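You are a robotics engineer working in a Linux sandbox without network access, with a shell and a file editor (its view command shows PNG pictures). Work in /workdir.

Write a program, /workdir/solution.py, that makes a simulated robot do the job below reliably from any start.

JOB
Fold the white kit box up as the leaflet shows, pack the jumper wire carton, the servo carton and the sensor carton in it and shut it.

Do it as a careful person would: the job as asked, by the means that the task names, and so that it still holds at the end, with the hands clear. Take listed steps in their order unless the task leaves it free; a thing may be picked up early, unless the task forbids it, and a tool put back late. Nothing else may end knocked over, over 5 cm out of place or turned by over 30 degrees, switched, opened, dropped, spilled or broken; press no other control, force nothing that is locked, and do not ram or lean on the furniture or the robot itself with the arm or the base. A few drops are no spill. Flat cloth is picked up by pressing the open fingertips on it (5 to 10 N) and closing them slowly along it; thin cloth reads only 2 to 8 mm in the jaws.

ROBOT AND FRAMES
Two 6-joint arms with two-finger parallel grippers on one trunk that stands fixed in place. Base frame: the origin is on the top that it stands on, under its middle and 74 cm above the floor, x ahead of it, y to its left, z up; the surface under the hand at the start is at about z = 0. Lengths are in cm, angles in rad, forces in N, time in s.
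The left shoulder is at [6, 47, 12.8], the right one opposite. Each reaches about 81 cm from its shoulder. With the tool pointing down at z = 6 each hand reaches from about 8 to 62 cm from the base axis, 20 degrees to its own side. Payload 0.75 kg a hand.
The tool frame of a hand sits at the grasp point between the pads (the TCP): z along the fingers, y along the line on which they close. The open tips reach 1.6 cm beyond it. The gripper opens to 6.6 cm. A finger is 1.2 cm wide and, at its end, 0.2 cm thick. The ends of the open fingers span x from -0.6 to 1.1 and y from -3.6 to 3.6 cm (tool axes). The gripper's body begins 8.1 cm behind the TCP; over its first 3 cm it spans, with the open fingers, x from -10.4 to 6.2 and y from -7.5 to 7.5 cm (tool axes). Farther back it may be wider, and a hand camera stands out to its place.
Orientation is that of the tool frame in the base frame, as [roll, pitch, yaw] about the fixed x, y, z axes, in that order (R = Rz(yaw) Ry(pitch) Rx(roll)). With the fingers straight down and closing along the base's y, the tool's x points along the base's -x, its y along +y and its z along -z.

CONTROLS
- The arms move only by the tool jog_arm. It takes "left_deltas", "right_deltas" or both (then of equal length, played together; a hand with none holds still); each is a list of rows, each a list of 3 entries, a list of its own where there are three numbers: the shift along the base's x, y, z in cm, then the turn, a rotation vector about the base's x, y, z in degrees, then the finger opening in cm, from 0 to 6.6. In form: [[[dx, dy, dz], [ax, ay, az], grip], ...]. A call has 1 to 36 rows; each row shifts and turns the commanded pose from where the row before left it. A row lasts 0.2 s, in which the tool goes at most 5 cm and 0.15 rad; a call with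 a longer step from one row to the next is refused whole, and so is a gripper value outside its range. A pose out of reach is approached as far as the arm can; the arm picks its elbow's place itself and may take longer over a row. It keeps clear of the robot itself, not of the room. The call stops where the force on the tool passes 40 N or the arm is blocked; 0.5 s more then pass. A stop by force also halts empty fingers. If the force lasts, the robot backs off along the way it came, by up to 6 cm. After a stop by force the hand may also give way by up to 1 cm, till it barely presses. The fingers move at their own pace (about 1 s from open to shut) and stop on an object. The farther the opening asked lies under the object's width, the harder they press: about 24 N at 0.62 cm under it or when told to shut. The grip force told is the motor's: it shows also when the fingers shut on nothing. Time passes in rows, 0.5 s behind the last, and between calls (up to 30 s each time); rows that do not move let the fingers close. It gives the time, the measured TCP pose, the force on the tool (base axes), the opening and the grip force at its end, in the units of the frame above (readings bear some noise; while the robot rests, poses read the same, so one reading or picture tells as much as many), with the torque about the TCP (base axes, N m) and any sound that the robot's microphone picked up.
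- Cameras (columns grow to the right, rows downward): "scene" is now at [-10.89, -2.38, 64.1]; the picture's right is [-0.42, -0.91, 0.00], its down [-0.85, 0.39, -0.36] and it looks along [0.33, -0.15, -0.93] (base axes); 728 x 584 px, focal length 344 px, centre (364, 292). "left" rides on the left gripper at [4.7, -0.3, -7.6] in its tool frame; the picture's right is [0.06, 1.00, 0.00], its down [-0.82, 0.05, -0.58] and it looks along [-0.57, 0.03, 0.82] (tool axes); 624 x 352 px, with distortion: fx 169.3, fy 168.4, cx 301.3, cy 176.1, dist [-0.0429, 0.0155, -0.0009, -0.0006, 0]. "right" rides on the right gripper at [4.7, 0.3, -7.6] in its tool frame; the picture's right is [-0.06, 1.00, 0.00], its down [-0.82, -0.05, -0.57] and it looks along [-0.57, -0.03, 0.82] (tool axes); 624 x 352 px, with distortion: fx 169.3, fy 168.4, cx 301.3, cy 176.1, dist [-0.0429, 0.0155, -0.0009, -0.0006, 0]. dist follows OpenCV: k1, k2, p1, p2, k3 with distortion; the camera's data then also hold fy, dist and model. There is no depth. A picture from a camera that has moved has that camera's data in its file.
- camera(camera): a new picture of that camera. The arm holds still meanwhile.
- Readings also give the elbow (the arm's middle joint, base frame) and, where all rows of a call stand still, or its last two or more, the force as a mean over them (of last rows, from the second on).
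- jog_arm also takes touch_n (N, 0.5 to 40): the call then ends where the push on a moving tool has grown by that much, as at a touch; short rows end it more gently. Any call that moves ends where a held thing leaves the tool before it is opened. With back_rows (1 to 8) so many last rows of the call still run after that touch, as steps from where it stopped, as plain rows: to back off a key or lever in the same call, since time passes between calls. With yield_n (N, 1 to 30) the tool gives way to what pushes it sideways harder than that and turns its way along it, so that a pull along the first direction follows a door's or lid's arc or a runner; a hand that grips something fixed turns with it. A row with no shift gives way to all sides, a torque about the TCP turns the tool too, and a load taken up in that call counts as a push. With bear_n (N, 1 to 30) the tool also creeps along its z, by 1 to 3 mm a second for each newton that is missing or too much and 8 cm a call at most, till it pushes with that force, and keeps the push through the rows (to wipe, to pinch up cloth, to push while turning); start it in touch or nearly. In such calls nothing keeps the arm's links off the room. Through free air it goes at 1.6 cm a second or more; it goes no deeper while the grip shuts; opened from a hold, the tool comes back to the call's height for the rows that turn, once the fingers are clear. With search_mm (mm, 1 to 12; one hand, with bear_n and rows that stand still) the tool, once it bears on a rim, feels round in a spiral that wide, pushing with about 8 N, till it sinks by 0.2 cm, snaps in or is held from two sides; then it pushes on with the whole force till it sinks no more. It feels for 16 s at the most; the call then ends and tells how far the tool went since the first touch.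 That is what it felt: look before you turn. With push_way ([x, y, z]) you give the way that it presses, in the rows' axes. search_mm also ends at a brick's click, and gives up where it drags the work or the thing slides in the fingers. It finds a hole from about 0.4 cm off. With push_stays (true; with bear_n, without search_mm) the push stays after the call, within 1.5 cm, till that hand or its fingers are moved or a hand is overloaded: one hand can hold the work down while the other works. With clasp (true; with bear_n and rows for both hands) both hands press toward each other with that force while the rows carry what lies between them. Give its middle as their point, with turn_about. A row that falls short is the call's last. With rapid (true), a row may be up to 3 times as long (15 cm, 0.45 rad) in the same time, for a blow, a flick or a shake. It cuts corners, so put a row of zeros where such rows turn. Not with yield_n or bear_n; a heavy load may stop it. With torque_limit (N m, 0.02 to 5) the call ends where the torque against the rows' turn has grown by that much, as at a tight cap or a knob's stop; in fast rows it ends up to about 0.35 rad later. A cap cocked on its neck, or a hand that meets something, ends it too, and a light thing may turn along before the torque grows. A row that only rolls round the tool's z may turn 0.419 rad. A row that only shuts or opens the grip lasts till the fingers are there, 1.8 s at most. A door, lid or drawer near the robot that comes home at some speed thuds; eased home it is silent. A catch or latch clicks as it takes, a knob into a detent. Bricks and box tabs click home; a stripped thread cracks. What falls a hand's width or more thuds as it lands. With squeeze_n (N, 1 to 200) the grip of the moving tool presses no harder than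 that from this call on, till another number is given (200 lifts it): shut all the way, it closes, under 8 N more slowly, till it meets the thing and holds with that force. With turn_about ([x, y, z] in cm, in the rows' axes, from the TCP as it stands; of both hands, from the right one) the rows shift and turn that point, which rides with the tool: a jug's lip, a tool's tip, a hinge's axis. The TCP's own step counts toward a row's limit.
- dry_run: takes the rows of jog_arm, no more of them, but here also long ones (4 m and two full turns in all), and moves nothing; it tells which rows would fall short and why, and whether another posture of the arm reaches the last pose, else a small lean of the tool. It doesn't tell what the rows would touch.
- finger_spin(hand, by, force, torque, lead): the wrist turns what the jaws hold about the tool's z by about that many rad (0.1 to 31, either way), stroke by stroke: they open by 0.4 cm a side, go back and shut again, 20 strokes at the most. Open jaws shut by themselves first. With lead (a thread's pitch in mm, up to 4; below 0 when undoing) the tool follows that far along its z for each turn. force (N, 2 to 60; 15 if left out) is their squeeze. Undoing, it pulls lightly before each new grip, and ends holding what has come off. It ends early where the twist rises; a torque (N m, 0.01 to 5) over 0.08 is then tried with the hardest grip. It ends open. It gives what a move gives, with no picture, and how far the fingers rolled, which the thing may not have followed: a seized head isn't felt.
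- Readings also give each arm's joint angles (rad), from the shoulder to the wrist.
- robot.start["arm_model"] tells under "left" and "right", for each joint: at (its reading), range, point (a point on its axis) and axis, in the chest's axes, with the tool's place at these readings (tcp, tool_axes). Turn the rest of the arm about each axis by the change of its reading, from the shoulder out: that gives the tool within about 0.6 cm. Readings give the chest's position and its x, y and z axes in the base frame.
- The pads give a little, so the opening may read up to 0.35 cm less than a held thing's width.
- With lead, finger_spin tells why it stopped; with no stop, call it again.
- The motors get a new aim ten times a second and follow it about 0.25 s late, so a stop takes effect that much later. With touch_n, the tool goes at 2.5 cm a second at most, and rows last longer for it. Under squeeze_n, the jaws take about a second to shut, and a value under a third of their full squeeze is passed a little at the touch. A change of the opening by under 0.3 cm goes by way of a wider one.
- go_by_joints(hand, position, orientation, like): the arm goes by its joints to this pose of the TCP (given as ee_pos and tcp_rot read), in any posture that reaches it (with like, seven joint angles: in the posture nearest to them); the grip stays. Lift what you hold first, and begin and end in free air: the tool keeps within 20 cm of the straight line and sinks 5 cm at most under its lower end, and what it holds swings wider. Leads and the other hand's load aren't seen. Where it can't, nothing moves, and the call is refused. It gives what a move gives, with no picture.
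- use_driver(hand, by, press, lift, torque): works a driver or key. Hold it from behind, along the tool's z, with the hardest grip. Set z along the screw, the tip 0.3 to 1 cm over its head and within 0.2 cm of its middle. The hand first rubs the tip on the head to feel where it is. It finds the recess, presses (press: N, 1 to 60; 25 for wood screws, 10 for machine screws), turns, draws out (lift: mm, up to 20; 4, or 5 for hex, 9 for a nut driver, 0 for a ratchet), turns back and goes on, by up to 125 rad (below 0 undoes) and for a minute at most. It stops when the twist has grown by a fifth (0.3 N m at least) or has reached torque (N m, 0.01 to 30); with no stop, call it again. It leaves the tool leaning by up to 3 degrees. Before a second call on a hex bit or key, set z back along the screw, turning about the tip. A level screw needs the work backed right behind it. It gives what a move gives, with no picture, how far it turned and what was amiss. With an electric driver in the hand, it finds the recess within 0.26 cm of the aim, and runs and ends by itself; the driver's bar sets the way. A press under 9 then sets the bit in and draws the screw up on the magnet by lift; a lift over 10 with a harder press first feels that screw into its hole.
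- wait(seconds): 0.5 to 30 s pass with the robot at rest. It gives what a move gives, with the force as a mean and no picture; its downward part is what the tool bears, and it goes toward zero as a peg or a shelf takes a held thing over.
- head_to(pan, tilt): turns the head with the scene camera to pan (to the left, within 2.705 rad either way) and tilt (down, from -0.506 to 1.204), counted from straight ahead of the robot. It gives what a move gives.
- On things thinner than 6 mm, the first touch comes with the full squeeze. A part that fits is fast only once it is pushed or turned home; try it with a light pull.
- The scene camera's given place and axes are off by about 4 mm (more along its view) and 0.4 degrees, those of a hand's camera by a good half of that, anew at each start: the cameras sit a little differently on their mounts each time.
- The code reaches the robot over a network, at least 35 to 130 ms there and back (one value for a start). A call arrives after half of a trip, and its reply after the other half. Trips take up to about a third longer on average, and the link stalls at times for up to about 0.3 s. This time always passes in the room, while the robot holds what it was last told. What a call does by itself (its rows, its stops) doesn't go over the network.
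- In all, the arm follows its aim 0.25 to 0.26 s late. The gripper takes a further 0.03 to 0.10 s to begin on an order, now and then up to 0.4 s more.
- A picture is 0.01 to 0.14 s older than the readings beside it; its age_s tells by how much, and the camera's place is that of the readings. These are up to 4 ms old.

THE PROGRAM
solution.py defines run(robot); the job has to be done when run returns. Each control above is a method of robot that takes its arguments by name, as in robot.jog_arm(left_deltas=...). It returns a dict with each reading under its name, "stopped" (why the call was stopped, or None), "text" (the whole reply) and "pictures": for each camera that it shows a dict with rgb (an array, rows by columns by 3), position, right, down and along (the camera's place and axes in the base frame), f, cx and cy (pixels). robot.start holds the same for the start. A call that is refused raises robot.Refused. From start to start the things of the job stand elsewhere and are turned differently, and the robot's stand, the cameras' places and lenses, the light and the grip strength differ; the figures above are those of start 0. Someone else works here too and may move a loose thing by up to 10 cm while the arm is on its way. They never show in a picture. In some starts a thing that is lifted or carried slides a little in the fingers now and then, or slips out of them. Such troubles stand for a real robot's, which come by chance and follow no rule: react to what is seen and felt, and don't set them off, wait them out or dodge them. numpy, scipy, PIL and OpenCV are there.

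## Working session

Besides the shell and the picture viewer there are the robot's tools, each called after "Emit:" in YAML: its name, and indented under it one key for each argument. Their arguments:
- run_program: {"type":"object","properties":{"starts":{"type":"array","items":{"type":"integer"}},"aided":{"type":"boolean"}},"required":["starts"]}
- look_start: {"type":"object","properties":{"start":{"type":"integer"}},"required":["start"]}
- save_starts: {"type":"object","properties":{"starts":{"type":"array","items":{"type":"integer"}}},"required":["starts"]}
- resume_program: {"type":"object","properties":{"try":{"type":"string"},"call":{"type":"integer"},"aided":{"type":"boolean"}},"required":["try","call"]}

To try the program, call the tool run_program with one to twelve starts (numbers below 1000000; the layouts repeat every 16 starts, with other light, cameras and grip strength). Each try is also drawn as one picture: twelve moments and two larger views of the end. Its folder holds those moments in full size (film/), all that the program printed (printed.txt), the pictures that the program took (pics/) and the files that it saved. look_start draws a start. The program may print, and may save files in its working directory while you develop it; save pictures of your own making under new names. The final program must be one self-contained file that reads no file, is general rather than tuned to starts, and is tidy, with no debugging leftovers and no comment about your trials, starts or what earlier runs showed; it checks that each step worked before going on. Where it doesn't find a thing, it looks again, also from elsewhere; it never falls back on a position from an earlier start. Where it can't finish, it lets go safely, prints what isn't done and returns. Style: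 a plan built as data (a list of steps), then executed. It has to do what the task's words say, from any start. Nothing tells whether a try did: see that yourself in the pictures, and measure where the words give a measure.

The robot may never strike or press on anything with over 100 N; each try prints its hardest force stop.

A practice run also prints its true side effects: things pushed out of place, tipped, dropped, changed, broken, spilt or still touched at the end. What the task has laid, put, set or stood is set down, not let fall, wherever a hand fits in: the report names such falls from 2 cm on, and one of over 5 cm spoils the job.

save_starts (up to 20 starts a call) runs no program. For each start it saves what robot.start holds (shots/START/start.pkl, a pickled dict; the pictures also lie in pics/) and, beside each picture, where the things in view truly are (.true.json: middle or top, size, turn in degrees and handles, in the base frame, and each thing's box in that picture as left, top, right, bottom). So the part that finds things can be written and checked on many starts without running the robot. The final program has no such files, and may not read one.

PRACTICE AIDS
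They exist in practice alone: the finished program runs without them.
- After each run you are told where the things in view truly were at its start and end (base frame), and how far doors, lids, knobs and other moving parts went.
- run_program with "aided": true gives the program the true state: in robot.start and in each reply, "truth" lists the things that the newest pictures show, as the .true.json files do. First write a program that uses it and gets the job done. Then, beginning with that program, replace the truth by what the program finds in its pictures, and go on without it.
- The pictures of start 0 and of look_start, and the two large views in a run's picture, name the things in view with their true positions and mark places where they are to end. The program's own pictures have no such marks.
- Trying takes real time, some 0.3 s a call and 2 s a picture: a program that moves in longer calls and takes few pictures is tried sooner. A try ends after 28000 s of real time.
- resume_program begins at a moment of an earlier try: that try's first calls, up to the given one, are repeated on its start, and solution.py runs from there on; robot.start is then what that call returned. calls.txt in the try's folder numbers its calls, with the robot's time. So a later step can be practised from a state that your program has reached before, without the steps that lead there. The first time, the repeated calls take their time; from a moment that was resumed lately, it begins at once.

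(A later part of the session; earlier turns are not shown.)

```bash
cd /workdir; ls; wc -l src/*; cat last; cat mk
```

```text
__pycache__
bak
dev.py
exp
fake.py
last
mk
old
old7
pics
rooms.pkl
runs
shots
solution.py
src
start0
state.pkl
states
sub.py
t.py
t1.py
t2.py
t3.py
t4.py
t5.py
t6.py
t7.py
t_cart.py
   122 src/10_geom.py
   104 src/15_box.py
   141 src/20_view.py
    34 src/22_cartons.py
   153 src/25_belief.py
    99 src/28_survey.py
   181 src/30_room.py
   199 src/40_rig.py
    53 src/45_site.py
   161 src/50_hands.py
   142 src/55_place.py
   225 src/58_job.py
   303 src/60_steps.py
   137 src/70_pack.py
    52 src/90_main.py
    88 src/x_dev.py
  2194 total
#!/bin/bash
# ./last [start] [grep -v pattern]
n=${RUN:-$(ls /workdir/runs | tail -1 | cut -c1-3)}
for d in /workdir/runs/${n}_start${1:-*}; do echo "== $d"; cut -c1-${W:-170} $d/out.txt | grep -Ev "${2:-^XXX}" | tail -${T:-200}; done
#!/bin/bash
# ./mk [eN] = dev build ; ./mk final = clean build
cd /workdir
if [ "$1" = final ]; then cat src/[0-9][0-9]_*.py | grep -v '# DEV$' | sed 's/  # REAL$//' > solution.py
else (cat src/[0-9][0-9]_*.py | grep -v '# REAL$'; cat src/x_dev.py; [ -n "$1" ] && cat exp/$1.py) > solution.py; fi
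python3 -m py_compile solution.py
```

```bash
cd /workdir; cat src/10_geom.py src/15_box.py src/20_view.py src/22_cartons.py src/25_belief.py
```

```text
"""Folds the kit box, packs the three cartons in it and shuts it.

Lengths are in cm, angles in degrees (joint angles in rad), forces in N.
"""
import itertools
import math
import re
from collections import Counter, namedtuple

import cv2
import numpy as np
from scipy import ndimage, sparse, spatial
from scipy.spatial.transform import Rotation

# ---------------------------------------------------------------- geometry

X, Y, Z = np.eye(3)
DEG = math.pi / 180
Pose = namedtuple("Pose", "p R grip")


class Trouble(Exception):
    """A step can't be done."""


def vec(*parts):
    return np.array(parts, float)


def norm(v):
    return float(np.linalg.norm(v))


def unit(v):
    return np.asarray(v, float) / norm(v)


def rotmat(v):
    return cv2.Rodrigues(np.asarray(v, float))[0]


def rotvec(R):
    return Rotation.from_matrix(R).as_rotvec()


def turn(axis, degrees):
    return rotmat(unit(axis) * degrees * DEG)


def frame(z, y):
    """The axes with this z whose y lies nearest to the given one."""
    z = unit(z)
    y = unit(y - z * np.dot(y, z))
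    return np.column_stack([np.cross(y, z), y, z])


def twist(axis, point):
    """How space moves for each degree of a turn about the axis through the point."""
    return np.r_[np.cross(point, axis), axis] * DEG


def twists(R, point):
    """The twists of shifts along three axes and of turns about them."""
    return np.array([np.r_[a, 0, 0, 0] for a in R.T] + [twist(a, point) for a in R.T])


# ---------------------------------------------------------------- the arms' links

HANDS = ("left", "right")
SIDE = {"left": -1, "right": 1}
UPPER, FORE, HAND, CRANK = 30.6, 30.0, 20.0, 0.197
LOWEST = vec(-3.0, -1.78, 0.4, -3.0, 0.12, -3.0)
HIGHEST = vec(3.0, 1.19, 3.05, 3.0, 2.15, 3.0)
Chain = namedtuple("Chain", "p R axes points")


def shoulder(hand):
    return vec(6, -47 * SIDE[hand], 12.8)


def chain(hand, q):
    """The tool's place and the joints' axes at these joint angles."""
    s, base = SIDE[hand], shoulder(hand)
    swing = rotmat(s * q[0] * Z)
    elbow = base + UPPER * swing @ rotmat((q[1] + CRANK) * Y) @ Z
    fore = swing @ rotmat((q[1] + q[2]) * Y)
    wrist = elbow + FORE * fore @ Z
    rolled = fore @ rotmat(s * q[3] * Z)
    R = rolled @ rotmat(q[4] * Y) @ rotmat(s * q[5] * Z)
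    axes = np.array([s * Z, swing @ Y, swing @ Y, s * fore @ Z, rolled @ Y, s * R @ Z])
    return Chain(wrist + HAND * R @ Z, R, axes, np.array([base, base, elbow, wrist, wrist, wrist]))


def posture(hand, p, R):
    """Joint angles, elbow and wrist for one or many poses of the tool, with the arm stretched if out of reach."""
    s, wrist = SIDE[hand], p - HAND * R[..., 2]
    x, y, z = np.moveaxis(wrist - shoulder(hand), -1, 0)
    swing, radius = np.arctan2(y, x), np.hypot(x, y)
    bend = np.arccos(np.clip((radius ** 2 + z ** 2 - UPPER ** 2 - FORE ** 2) / (2 * UPPER * FORE), -1, 1))
    lean = np.arctan2(radius, z) - np.arctan2(FORE * np.sin(bend), UPPER + FORE * np.cos(bend))
    out = np.stack([np.cos(swing), np.sin(swing), 0 * swing], -1)
    upper, under, fore = (out * np.sin(a)[..., None] + Z * np.cos(a)[..., None]
                          for a in (lean, lean + bend + math.pi / 2, lean + bend))
    M = np.stack([under, out[..., [1, 0, 2]] * (-1, 1, 0), fore], -2) @ R
    q = np.stack([s * swing, lean - CRANK, bend + CRANK, s * np.arctan2(M[..., 1, 2], M[..., 0, 2]),
                  np.arccos(np.clip(M[..., 2, 2], -1, 1)), s * np.arctan2(M[..., 2, 1], -M[..., 2, 0])], -1)
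    return q, shoulder(hand) + UPPER * upper, wrist


def joints(hand, p, R):
    return posture(hand, p, R)[0]


def spare(q):
    """By how much these joint angles stay within their ranges."""
    return np.minimum(q - LOWEST, HIGHEST - q).min(-1)


def levers(links, point):
    """How far the point goes for each rad of each joint, a column for each."""
    return np.cross(links.axes, point - links.points).T


# ---------------------------------------------------------------- the box

HALF = 0.15  # half the card's thickness
Panel = namedtuple("Panel", "parent at axis outline")


def mirrored(outline):
    return [(-x, y) for x, y in outline[::-1]]


def die_cut():
    """The flat blank, x to the right and y toward the lid. Each panel hangs on its parent by a crease."""
    def across(parent, y, way, half):
        return Panel(parent, vec(0, y, 0), way * X, half + mirrored(half))

    cut = {
        "floor": across(None, 0, 1, [(9.15, -8.65), (9.15, 8.65)]),
        "front": across("floor", -8.65, -1, [(9.15, -13.76), (9.15, -8.65)]),
        "top": across("front", -13.76, -1, [(8.85, -14.45), (8.85, -13.76)]),
        "inner": across("top", -14.45, -1, [(3.35, -19.25), (3.35, -19.5), (6.7, -19.5), (6.7, -19.25),
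                                            (8.55, -19.25), (8.85, -14.45)]),
        "back": across("floor", 8.65, 1, [(9.15, 8.65), (9.15, 13.74)]),
        "lid": across("back", 13.74, 1, [(8.7, 13.74), (8.7, 30.04)]),
        "flap": across("lid", 30.04, 1, [(8.2, 30.04), (7.0, 34.26)]),
    }
    for s, flip in ((1, list), (-1, mirrored)):
        side = named("side", s)
        cut[side] = Panel("floor", 9.15 * s * X, -s * Y,
                          flip([(9.15, -8.31), (14.26, -8.31), (14.26, 8.31), (9.15, 8.31)]))
        cut[named("front ear", s)] = Panel(side, -8.31 * Y, -X, flip(
            [(9.4, -14.2), (13.1, -14.2), (14.05, -12.5), (14.05, -8.31), (9.4, -8.31)]))
        cut[named("back ear", s)] = Panel(side, 8.31 * Y, X, flip(
            [(9.4, 8.31), (14.05, 8.31), (14.05, 12.3), (13.1, 14.05), (9.4, 14.05)]))
        cut[named("wing", s)] = Panel("lid", 8.7 * s * X, -s * Y, flip(
            [(8.7, 14.4), (9.9, 15.0), (10.9, 15.9), (11.85, 17.3), (12.75, 19.1), (12.75, 27.8), (8.7, 29.4)]))
    return cut


def named(part, s):
    return ("right " if s > 0 else "left ") + part


def lineage(name):
    return [name] + lineage(PANELS[name].parent) if name else []


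def rim_points(step=0.4):
    """Points along the panels' edges: panel's number, place and outward direction."""
    rows = []
    for i, panel in enumerate(PANELS.values()):
        corners = np.array([(x, y, 0) for x, y in panel.outline])
        for a, b in zip(corners, np.roll(corners, -1, 0)):
            n = int(norm(b - a) / step)
            rows += [(i, a + (b - a) * (k + 0.5) / n, np.cross(unit(b - a), Z)) for k in range(n * (n > 1))]
    return [np.array(column) for column in zip(*rows)]


PANELS = die_cut()
NAMES = list(PANELS)
FOLDS = NAMES[1:]
CARRIES = np.array([[fold in lineage(name) for fold in FOLDS] for name in NAMES])
RIM_PANEL, RIM_AT, RIM_OUT = rim_points()
RIM_BROWN = (RIM_OUT[:, 0] * np.sign(RIM_AT[:, 0]) > 0.7) & ~np.isin(RIM_PANEL, [NAMES.index(n) for n in ("floor", "lid")])
SHELLS = {name: np.vstack([np.vstack([RIM_AT[RIM_PANEL == i], [(x, y, 0) for x, y in PANELS[name].outline]]) + z * Z
                           for z in (-HALF, HALF)]) for i, name in enumerate(NAMES)}


class Box:
    """The box at a place on the table, with its creases at given angles."""

    def __init__(self, x, y, yaw, folds=None):
        self.centre, self.yaw, self.R = vec(x, y, 0), yaw, turn(Z, yaw)
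        self.folds = {**dict.fromkeys(FOLDS, 0.0), **(folds or {})}
        self.frames = {"floor": (self.R, vec(x, y, HALF))}
        for name in FOLDS:
            panel = PANELS[name]
            R, t = self.frames[panel.parent]
            bent = turn(panel.axis, self.folds[name])
            self.frames[name] = (R @ bent, t + R @ (panel.at - bent @ panel.at))

    def folded(self, folds):
        return Box(*self.centre[:2], self.yaw, {**self.folds, **folds})

    def at(self, point):
        """A point given in the box's axes, from the table under the floor's middle."""
        return self.centre + np.asarray(point, float) @ self.R.T

    def own(self, point):
        return (point - self.centre) @ self.R

    def on(self, name, point):
        """Where a point of the flat blank's panel is now."""
        R, t = self.frames[name]
        return np.asarray(point, float) @ R.T + t

    def corners(self, name, z=0.0):
        return self.on(name, [(x, y, z) for x, y in PANELS[name].outline])

    def twists(self):
        """The twists of its x, y and yaw, then of its creases."""
        hinges = [twist(self.frames[n][0] @ PANELS[n].axis, self.on(n, PANELS[n].at)) for n in FOLDS]
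        return np.vstack([twists(np.eye(3), self.centre)[[0, 1, 5]], hinges])


# ---------------------------------------------------------------- pictures

def camera_axes(picture):
    return Rotation.from_matrix(np.column_stack([picture[k] for k in ("right", "down", "along")])).as_matrix()


def colour_cast(rgb):
    """How the picture shows white, taken from its brightest parts."""
    pixels = rgb[::3, ::3].reshape(-1, 3).astype(np.float32)
    pixels = pixels[pixels.max(1) < 250] + 1
    brightest = pixels[pixels.min(1) >= np.percentile(pixels.min(1), 98)]
    return np.clip(np.median(brightest / brightest.mean(1, keepdims=True), 0), 0.9, 1.1)


class View:
    """A picture without distortion and colour cast, and the place of its camera."""

    def __init__(self, picture):
        self.rgb, self.f = picture["rgb"], float(picture["f"])
        self.c = vec(picture["cx"] - 0.5, picture["cy"] - 0.5)
        self.size = vec(*self.rgb.shape[1::-1])
        if "dist" in picture:
            lenses = [np.array([[self.f, 0, self.c[0]], [0, fy, self.c[1]], [0, 0, 1]])
                      for fy in (picture["fy"], self.f)]
            maps = cv2.initUndistortRectifyMap(lenses[0], np.array(picture["dist"], float), None, lenses[1],
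                                               self.rgb.shape[1::-1], cv2.CV_32FC1)
            self.rgb = cv2.remap(self.rgb, *maps, cv2.INTER_LINEAR, borderMode=cv2.BORDER_REPLICATE)
        self.smooth = cv2.GaussianBlur(self.rgb / colour_cast(self.rgb), (0, 0), 0.7)
        self.white = np.percentile(self.smooth[::3, ::3, 2], 98)
        self.p, self.R = self.told = np.array(picture["position"], float), camera_axes(picture)

    def local(self, points):
        return (points - self.p) @ self.R

    def pixels(self, points):
        q = self.local(points)
        return self.c + self.f * q[..., :2] / np.maximum(q[..., 2:], 0.3)

    def shows(self, points, margin=3):
        uv = self.pixels(points)
        return (self.local(points)[..., 2] > 2) & (uv > margin).all(-1) & (uv < self.size - 1 - margin).all(-1)

    def rays(self, uv):
        return np.concatenate([(uv - self.c) / self.f, np.ones(uv.shape[:-1] + (1,))], -1) @ self.R.T

    def ground(self, uv, z=0.0):
        """The points at height z that these pixels show."""
        rays = self.rays(uv)
        return self.p + rays * (z - self.p[2]) / np.minimum(rays[..., 2:], -0.05)

    def slopes(self, points, ways):
        """By how many pixels along the given ways the points move for each cm in space."""
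        q = self.local(points)
        return np.c_[ways, -(ways * q[:, :2]).sum(1) / q[:, 2]] * self.f / q[:, 2:] @ self.R.T

    def colours(self, uv):
        uv = uv.astype(np.float32)
        return cv2.remap(self.smooth, uv[..., 0], uv[..., 1], cv2.INTER_LINEAR, borderMode=cv2.BORDER_REPLICATE)

    def card_or_wood(self, rgb):
        """1 for the colours of card, -1 for those of the table, else 0."""
        return np.where(is_table(rgb), -1, is_card(rgb) & (rgb[..., 2] > 0.42 * self.white))

    def cover(self, box):
        """Which pixels show the box's white faces."""
        mask = np.zeros(self.rgb.shape[:2], np.uint8)
        cuts = [(name, shell[np.abs(shell[:, 0]) > 14], 0) for name, shell in SHELLS.items()]
        for name, shell, white in [(*face, 1) for face in SHELLS.items()] + cuts:
            points = box.on(name, shell)
            uv = self.pixels(points[self.local(points)[:, 2] > 1])
            if len(uv) > 2:
                cv2.fillConvexPoly(mask, cv2.convexHull(np.round(4 * uv.clip(-3000, 3000)).astype(np.int32)), white, shift=2)
        return mask > 0


def behind(box, eye, points, before=None):
    """Which points the box hides from the eye; with before, any panel nearer than so far along the ray counts."""
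    hidden = np.zeros(len(points), bool)
    for name, (R, t) in box.frames.items():
        start, ways = (eye - t) @ R, (points - eye) @ R
        corners = np.array(PANELS[name].outline)
        edges = np.roll(corners, -1, 0) - corners
        for z in (-HALF, 0, HALF):
            along = (z - start[2]) / np.where(np.abs(ways[:, 2]) < 1e-6, 1e-6, ways[:, 2])
            hit = start[:2] + along[:, None] * ways[:, :2]
            rel = hit[:, None] - corners
            crossing = (rel[..., 1] < 0) != (rel[..., 1] < edges[:, 1])
            left = (rel[..., 0] * edges[:, 1] - rel[..., 1] * edges[:, 0]) * np.sign(edges[:, 1]) < 0
            hidden |= ((crossing & left).sum(1) % 2 == 1) & (along > 0) & (along < (before or 1))
    return hidden


def silhouette(view, box):
    """The box's edges that stand against the room: panel's number, place on the blank, pixel and outward way."""
    R, t = (np.array(part)[RIM_PANEL] for part in zip(*box.frames.values()))
    eye = np.einsum("nji,nj->ni", R, view.p - t) - RIM_AT
    own = RIM_AT - np.outer(HALF * np.sign(eye[:, 2] * np.where(RIM_BROWN, -1, (eye * RIM_OUT).sum(1))), Z)
    point, onward, inward = (np.einsum("nij,nj->ni", R, q) + t
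                             for q in (own, own + 0.05 * np.cross(Z, RIM_OUT), own - 0.1 * RIM_OUT))
    uv = view.pixels(point)
    out = (view.pixels(onward) - uv)[:, ::-1] * (1, -1)
    out *= np.sign(((uv - view.pixels(inward)) * out).sum(1, keepdims=True))
    out /= np.linalg.norm(out, axis=1, keepdims=True) + 1e-9
    keep = np.flatnonzero(view.shows(point))
    beyond = 1.5 + RIM_BROWN * 2 * HALF * view.f / np.linalg.norm(point - view.p, axis=1)
    keep = keep[~behind(box, view.p, view.p + view.rays(uv[keep] + beyond[keep, None] * out[keep]), before=1e3)]
    return RIM_PANEL[keep], own[keep], uv[keep], out[keep]


def find_edges(view, uv, out, reach, fits):
    """How far along its way each pixel's edge lies, and whether there is one. fits(inside, outside) rates colours."""
    steps = np.arange(-reach - 3, reach + 3.1, 0.5)
    line = view.colours(uv[:, None] + steps[None, :, None] * out[:, None])
    slope = np.abs(line[:, 5:-7, 2] - line[:, 7:-5, 2])
    score = slope * fits(line[:, :-12], line[:, 10:-2])
    k = np.argmax(np.minimum(score, 25) * (1 - 0.5 * np.abs(steps[6:-6]) / reach) + 0.2 * score, 1)
    n, last = np.arange(len(k)), slope.shape[1] - 2
    k = np.clip(k, 1, last)
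    for _ in range(2):
        k = np.clip(k + np.sign(slope[n, k + 1] - slope[n, k - 1]).astype(int)
                    * (np.maximum(slope[n, k + 1], slope[n, k - 1]) > slope[n, k]), 1, last)
    a, b, c = slope[n, k - 1], slope[n, k], slope[n, k + 1]
    return steps[6:-6][k] + 0.25 * np.clip((a - c) / np.minimum(a - 2 * b + c, -1e-3), -1, 1), score.max(1) > 6


def is_card(rgb):
    return (rgb[..., 2] > 0.76 * rgb[..., 0]) & (rgb[..., 2] > 45)


def is_table(rgb):
    return (rgb[..., 0] > 1.2 * rgb[..., 2] + 2) & (rgb[..., 0] > 28)


def card_on_table(inside, outside):
    return is_card(inside) & is_table(outside) & (inside[..., 2] > 1.35 * outside[..., 2])


def finger_on_card(inside, outside):
    return is_card(outside) & (outside[..., 2] > 1.7 * inside[..., 2]) & (inside[..., 0] < 1.25 * inside[..., 2] + 3)


# ---------------------------------------------------------------- the cartons

Carton = namedtuple("Carton", "size coloured")
Lying = namedtuple("Lying", "p yaw")
CARTONS = {
    "jumper wire carton": Carton(vec(9.6, 4.2, 1.8), lambda r, g, b: (b > 1.55 * r + 4) & (b > 1.15 * g)),
    "servo carton": Carton(vec(5.8, 4.0, 2.0), lambda r, g, b: (r > 1.5 * g) & (r > 3.3 * b + 15)),
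    "sensor carton": Carton(vec(6.2, 4.4, 2.0), lambda r, g, b: (g > 1.4 * r + 4) & (g > 1.2 * b)),
}
STRIPE = 0.29  # the share of a carton's width that is white


def find_carton(view, name, base=0.0):
    """Where the carton lies whose coloured top shows whole, or None."""
    size, coloured = CARTONS[name]
    top, best = base + size[2], (0.9, None)
    count, blobs, stats, _ = cv2.connectedComponentsWithStats(coloured(*view.smooth.transpose(2, 0, 1)).astype(np.uint8))
    for k in np.flatnonzero(stats[1:, cv2.CC_STAT_AREA] > 40) + 1:
        rows, columns = np.nonzero(blobs == k)
        light = view.smooth[rows, columns].max(1)
        uv = np.c_[columns, rows][light > 0.76 * np.percentile(light, 70)]
        points = view.ground(uv.astype(float), top)
        middle, (length, width), yaw = cv2.minAreaRect(points[:, :2].astype(np.float32))
        if width > length:
            length, width, yaw = width, length, yaw + 90
        middle, across = vec(*middle, top), turn(Z, yaw) @ Y
        grain = norm(middle - view.p) / view.f
        beside = middle + np.outer((1, -1), across * size[1] / 2)[:, None] + np.outer((-0.4, 0.4), np.cross(Z, across) * size[0])
        white = view.colours(view.pixels(beside)).min(2).mean(1)
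        miss = abs(length + grain - size[0]) + abs(width + grain - (1 - STRIPE) * size[1])
        if miss < best[0]:
            best = (miss, Lying(middle + across * np.sign(white[0] - white[1]) * STRIPE * size[1] / 2 - size[2] * Z, yaw))
    return best[1]

# ---------------------------------------------------------------- what is believed

def finger_rim(gap):
    """Points on the fingers' edges as the hand's camera sees them, the way along each edge and a point inside."""
    tip_a, tip_b = vec(-0.14, -0.01, 1.61), vec(0.89, 0, 1.65)
    edges = [(tip_a, tip_b), (tip_a, tip_a + (-1.09, 0.31, -3)), (tip_b, tip_b + (0.53, 1.56, -3))]
    rows = [np.array([a + u * (b - a), a + (u + 0.02) * (b - a), (0.4, 0.3, 1.0)]) + gap / 2 * Y
            for a, b in edges for u in np.linspace(0.2, 0.8, 7)]
    return np.concatenate([rows, np.array(rows) * (1, -1, 1)]).transpose(1, 0, 2)


class Belief:
    """The box's place and creases and the errors of joints and cameras, as one Kalman filter fed by edges."""

    KEYS = ["x", "y", "yaw"] + FOLDS
    BOX = slice(0, 17)
    JOINTS = {"left": slice(17, 23), "right": slice(23, 29)}
    MOUNT = {"left": slice(29, 35), "right": slice(35, 41), "scene": slice(41, 47)}
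    SHAKE = [0.06] * 3 + [0.25] * 3  # how far a hand's camera may be off in a single picture

    def __init__(self, start):
        mount = [0.17, 0.17, 0.28, 0.25, 0.25, 0.25]
        self.x = np.zeros(47)
        self.P = np.diag(np.r_[[0.01] * 17, [1.5] * 12, mount * 2, 0.4, 0.4, 0.6, 0.4, 0.4, 0.4] ** 2)
        self.mounts = {}
        for hand in HANDS:
            p, R = read_pose(start, hand)
            picture = start["pictures"][hand]
            self.mounts[hand] = (R.T @ (picture["position"] - p), R.T @ camera_axes(picture))

    @property
    def box(self):
        return self.box_of(self.x)

    @staticmethod
    def box_of(x):
        return Box(*x[:3], dict(zip(FOLDS, x[3:17])))

    def errors(self, hand):
        return self.x[self.JOINTS[hand]] * DEG

    def doubt(self, key):
        i = self.KEYS.index(key)
        return math.sqrt(self.P[i, i])

    def expect(self, key, value, doubt):
        """Forgets what was known of a crease or of the box's place, and starts from this value."""
        i = self.KEYS.index(key)
        self.P[i, :] = self.P[:, i] = 0
        self.x[i], self.P[i, i] = value, doubt ** 2

    def loosen(self, doubts):
        for key, doubt in doubts.items():
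            i = self.KEYS.index(key)
            self.P[i, i] += doubt ** 2

    def touch(self, arm, point, height):
        """Takes in that a point of the tool, in its own axes, rests at this height."""
        links = chain(arm.hand, arm.q + self.errors(arm.hand))
        at, H = links.p + links.R @ point, np.zeros(47)
        H[self.JOINTS[arm.hand]] = levers(links, at)[2] * DEG
        if abs(height - at[2]) < 0.6:
            gain = self.P @ H / (H @ self.P @ H + 0.05 ** 2)
            self.x, self.P = self.x + gain * (height - at[2]), self.P - np.outer(gain, H @ self.P)

    def place_camera(self, view, camera, arm, x):
        """Puts the view's camera where x has it. Gives the tool's chain and the twist of the camera for each unknown."""
        p, R = view.told
        links, moves = None, np.zeros((len(x), 6))
        if arm:
            offset, tilt = self.mounts[camera]
            links = chain(camera, arm.q + x[self.JOINTS[camera]] * DEG)
            links = links._replace(p=links.p + links.R @ x[47:50], R=links.R @ rotmat(x[50:] * DEG))
            p, R = links.p + links.R @ offset, links.R @ tilt
            moves[self.JOINTS[camera]] = [twist(a, at) for a, at in zip(links.axes, links.points)]
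            moves[47:] = twists(links.R, links.p)
        off = x[self.MOUNT[camera]]
        view.p, view.R = p + R @ off[:3], R @ rotmat(off[3:] * DEG)
        moves[self.MOUNT[camera]] = twists(view.R, view.p)
        return links, moves

    def view(self, camera, picture, arm=None):
        view = View(picture)
        self.place_camera(view, camera, arm, np.r_[self.x, np.zeros(6)])
        return view

    def see(self, camera, view, arm=None):
        """Fits all that is believed to the edges in a view. Gives, for each panel, how many of its edge points
        were found in place and how many should show."""
        prior, P = np.r_[self.x, np.zeros(6)], np.diag(np.r_[np.zeros(47), self.SHAKE] ** 2)
        P[:47, :47] = self.P
        x, after, weight = prior.copy(), P, np.linalg.inv(P)

        def measure(x, panel, own, rim):
            """The points' places and how each moves across the camera's view for each unknown."""
            links, moves = self.place_camera(view, camera, arm, x)
            box = self.box_of(x)
            R, t = (np.array(part)[panel] for part in zip(*box.frames.values()))
            points = np.vstack([np.einsum("nij,nj->ni", R, own) + t] + ([rim @ links.R.T + links.p] if len(rim) else []))
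            moves = -moves
            moves[self.BOX] = box.twists()
            acts = np.zeros((len(points), len(x)))
            acts[:len(own)] = 1
            acts[:len(own), 3:17] = CARRIES[panel]
            acts[:, self.MOUNT[camera]] = 1
            return points, moves, acts

        def jacobian(points, out, moves, acts):
            slopes = view.slopes(points, out)
            return np.c_[slopes, np.cross(points, slopes)] @ moves.T * acts

        for limit in (40, 24, 14, 8, 5, 3):
            links, _ = self.place_camera(view, camera, arm, x)
            panel, own, uv, out = silhouette(view, self.box_of(x))
            rim = np.zeros((0, 3))
            if links:
                rim, onward, inward = finger_rim(arm.gap)
                tips, onward, inward = (view.pixels(q @ links.R.T + links.p) for q in (rim, onward, inward))
                ways = (onward - tips)[:, ::-1] * (1, -1)
                ways *= np.sign(((tips - inward) * ways).sum(1, keepdims=True)) / np.linalg.norm(ways, axis=1)[:, None]
                uv, out = np.vstack([uv, tips]), np.vstack([out, ways])
            if not len(own):
                return Sight(view, dict.fromkeys(NAMES, 0), dict.fromkeys(NAMES, 0), uv, np.zeros(len(uv), bool))
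            points, moves, acts = measure(x, panel, own, rim)
            J = jacobian(points, out, moves, acts)
            reach = np.clip(3 * np.sqrt(((J @ P) * J).sum(1)), 3, limit)
            off, found = np.zeros(len(uv)), np.zeros(len(uv), bool)
            for part, fits in ((slice(0, len(own)), card_on_table), (slice(len(own), None), finger_on_card)):
                if len(uv[part]):
                    off[part], found[part] = find_edges(view, uv[part], out[part], math.ceil(reach[part].max()), fits)
            found &= np.abs(off) <= reach
            goal = uv + off[:, None] * out
            for k in range(3):
                points, moves, acts = measure(x, panel, own, rim)
                J, miss = jacobian(points, out, moves, acts), ((goal - view.pixels(points)) * out).sum(1)
                scale = np.maximum(0.6, reach / (2 + 2 * k))
                w = found / (1 + (miss / scale) ** 2) ** 2 / (3 * scale) ** 2
                after = np.linalg.inv(J.T @ (w[:, None] * J) + weight)
                x = x + after @ (J.T @ (w * miss) + weight @ (prior - x))
        good = found & (np.abs(((goal - view.pixels(measure(x, panel, own, rim)[0])) * out).sum(1)) < 1.3)
        self.x, self.P = x[:47], (after + after.T)[:47, :47] / 2
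        counts = [np.bincount(which, minlength=len(NAMES)) for which in (panel[good[:len(own)]], panel)]
        return Sight(view, *(dict(zip(NAMES, count)) for count in counts), uv, good)


Sight = namedtuple("Sight", "view found shown uv good")


def read_pose(reading, hand):
    return (np.array(reading[hand + "_ee_pos"], float),
            Rotation.from_euler("xyz", reading[hand + "_tcp_rot"]).as_matrix())
```

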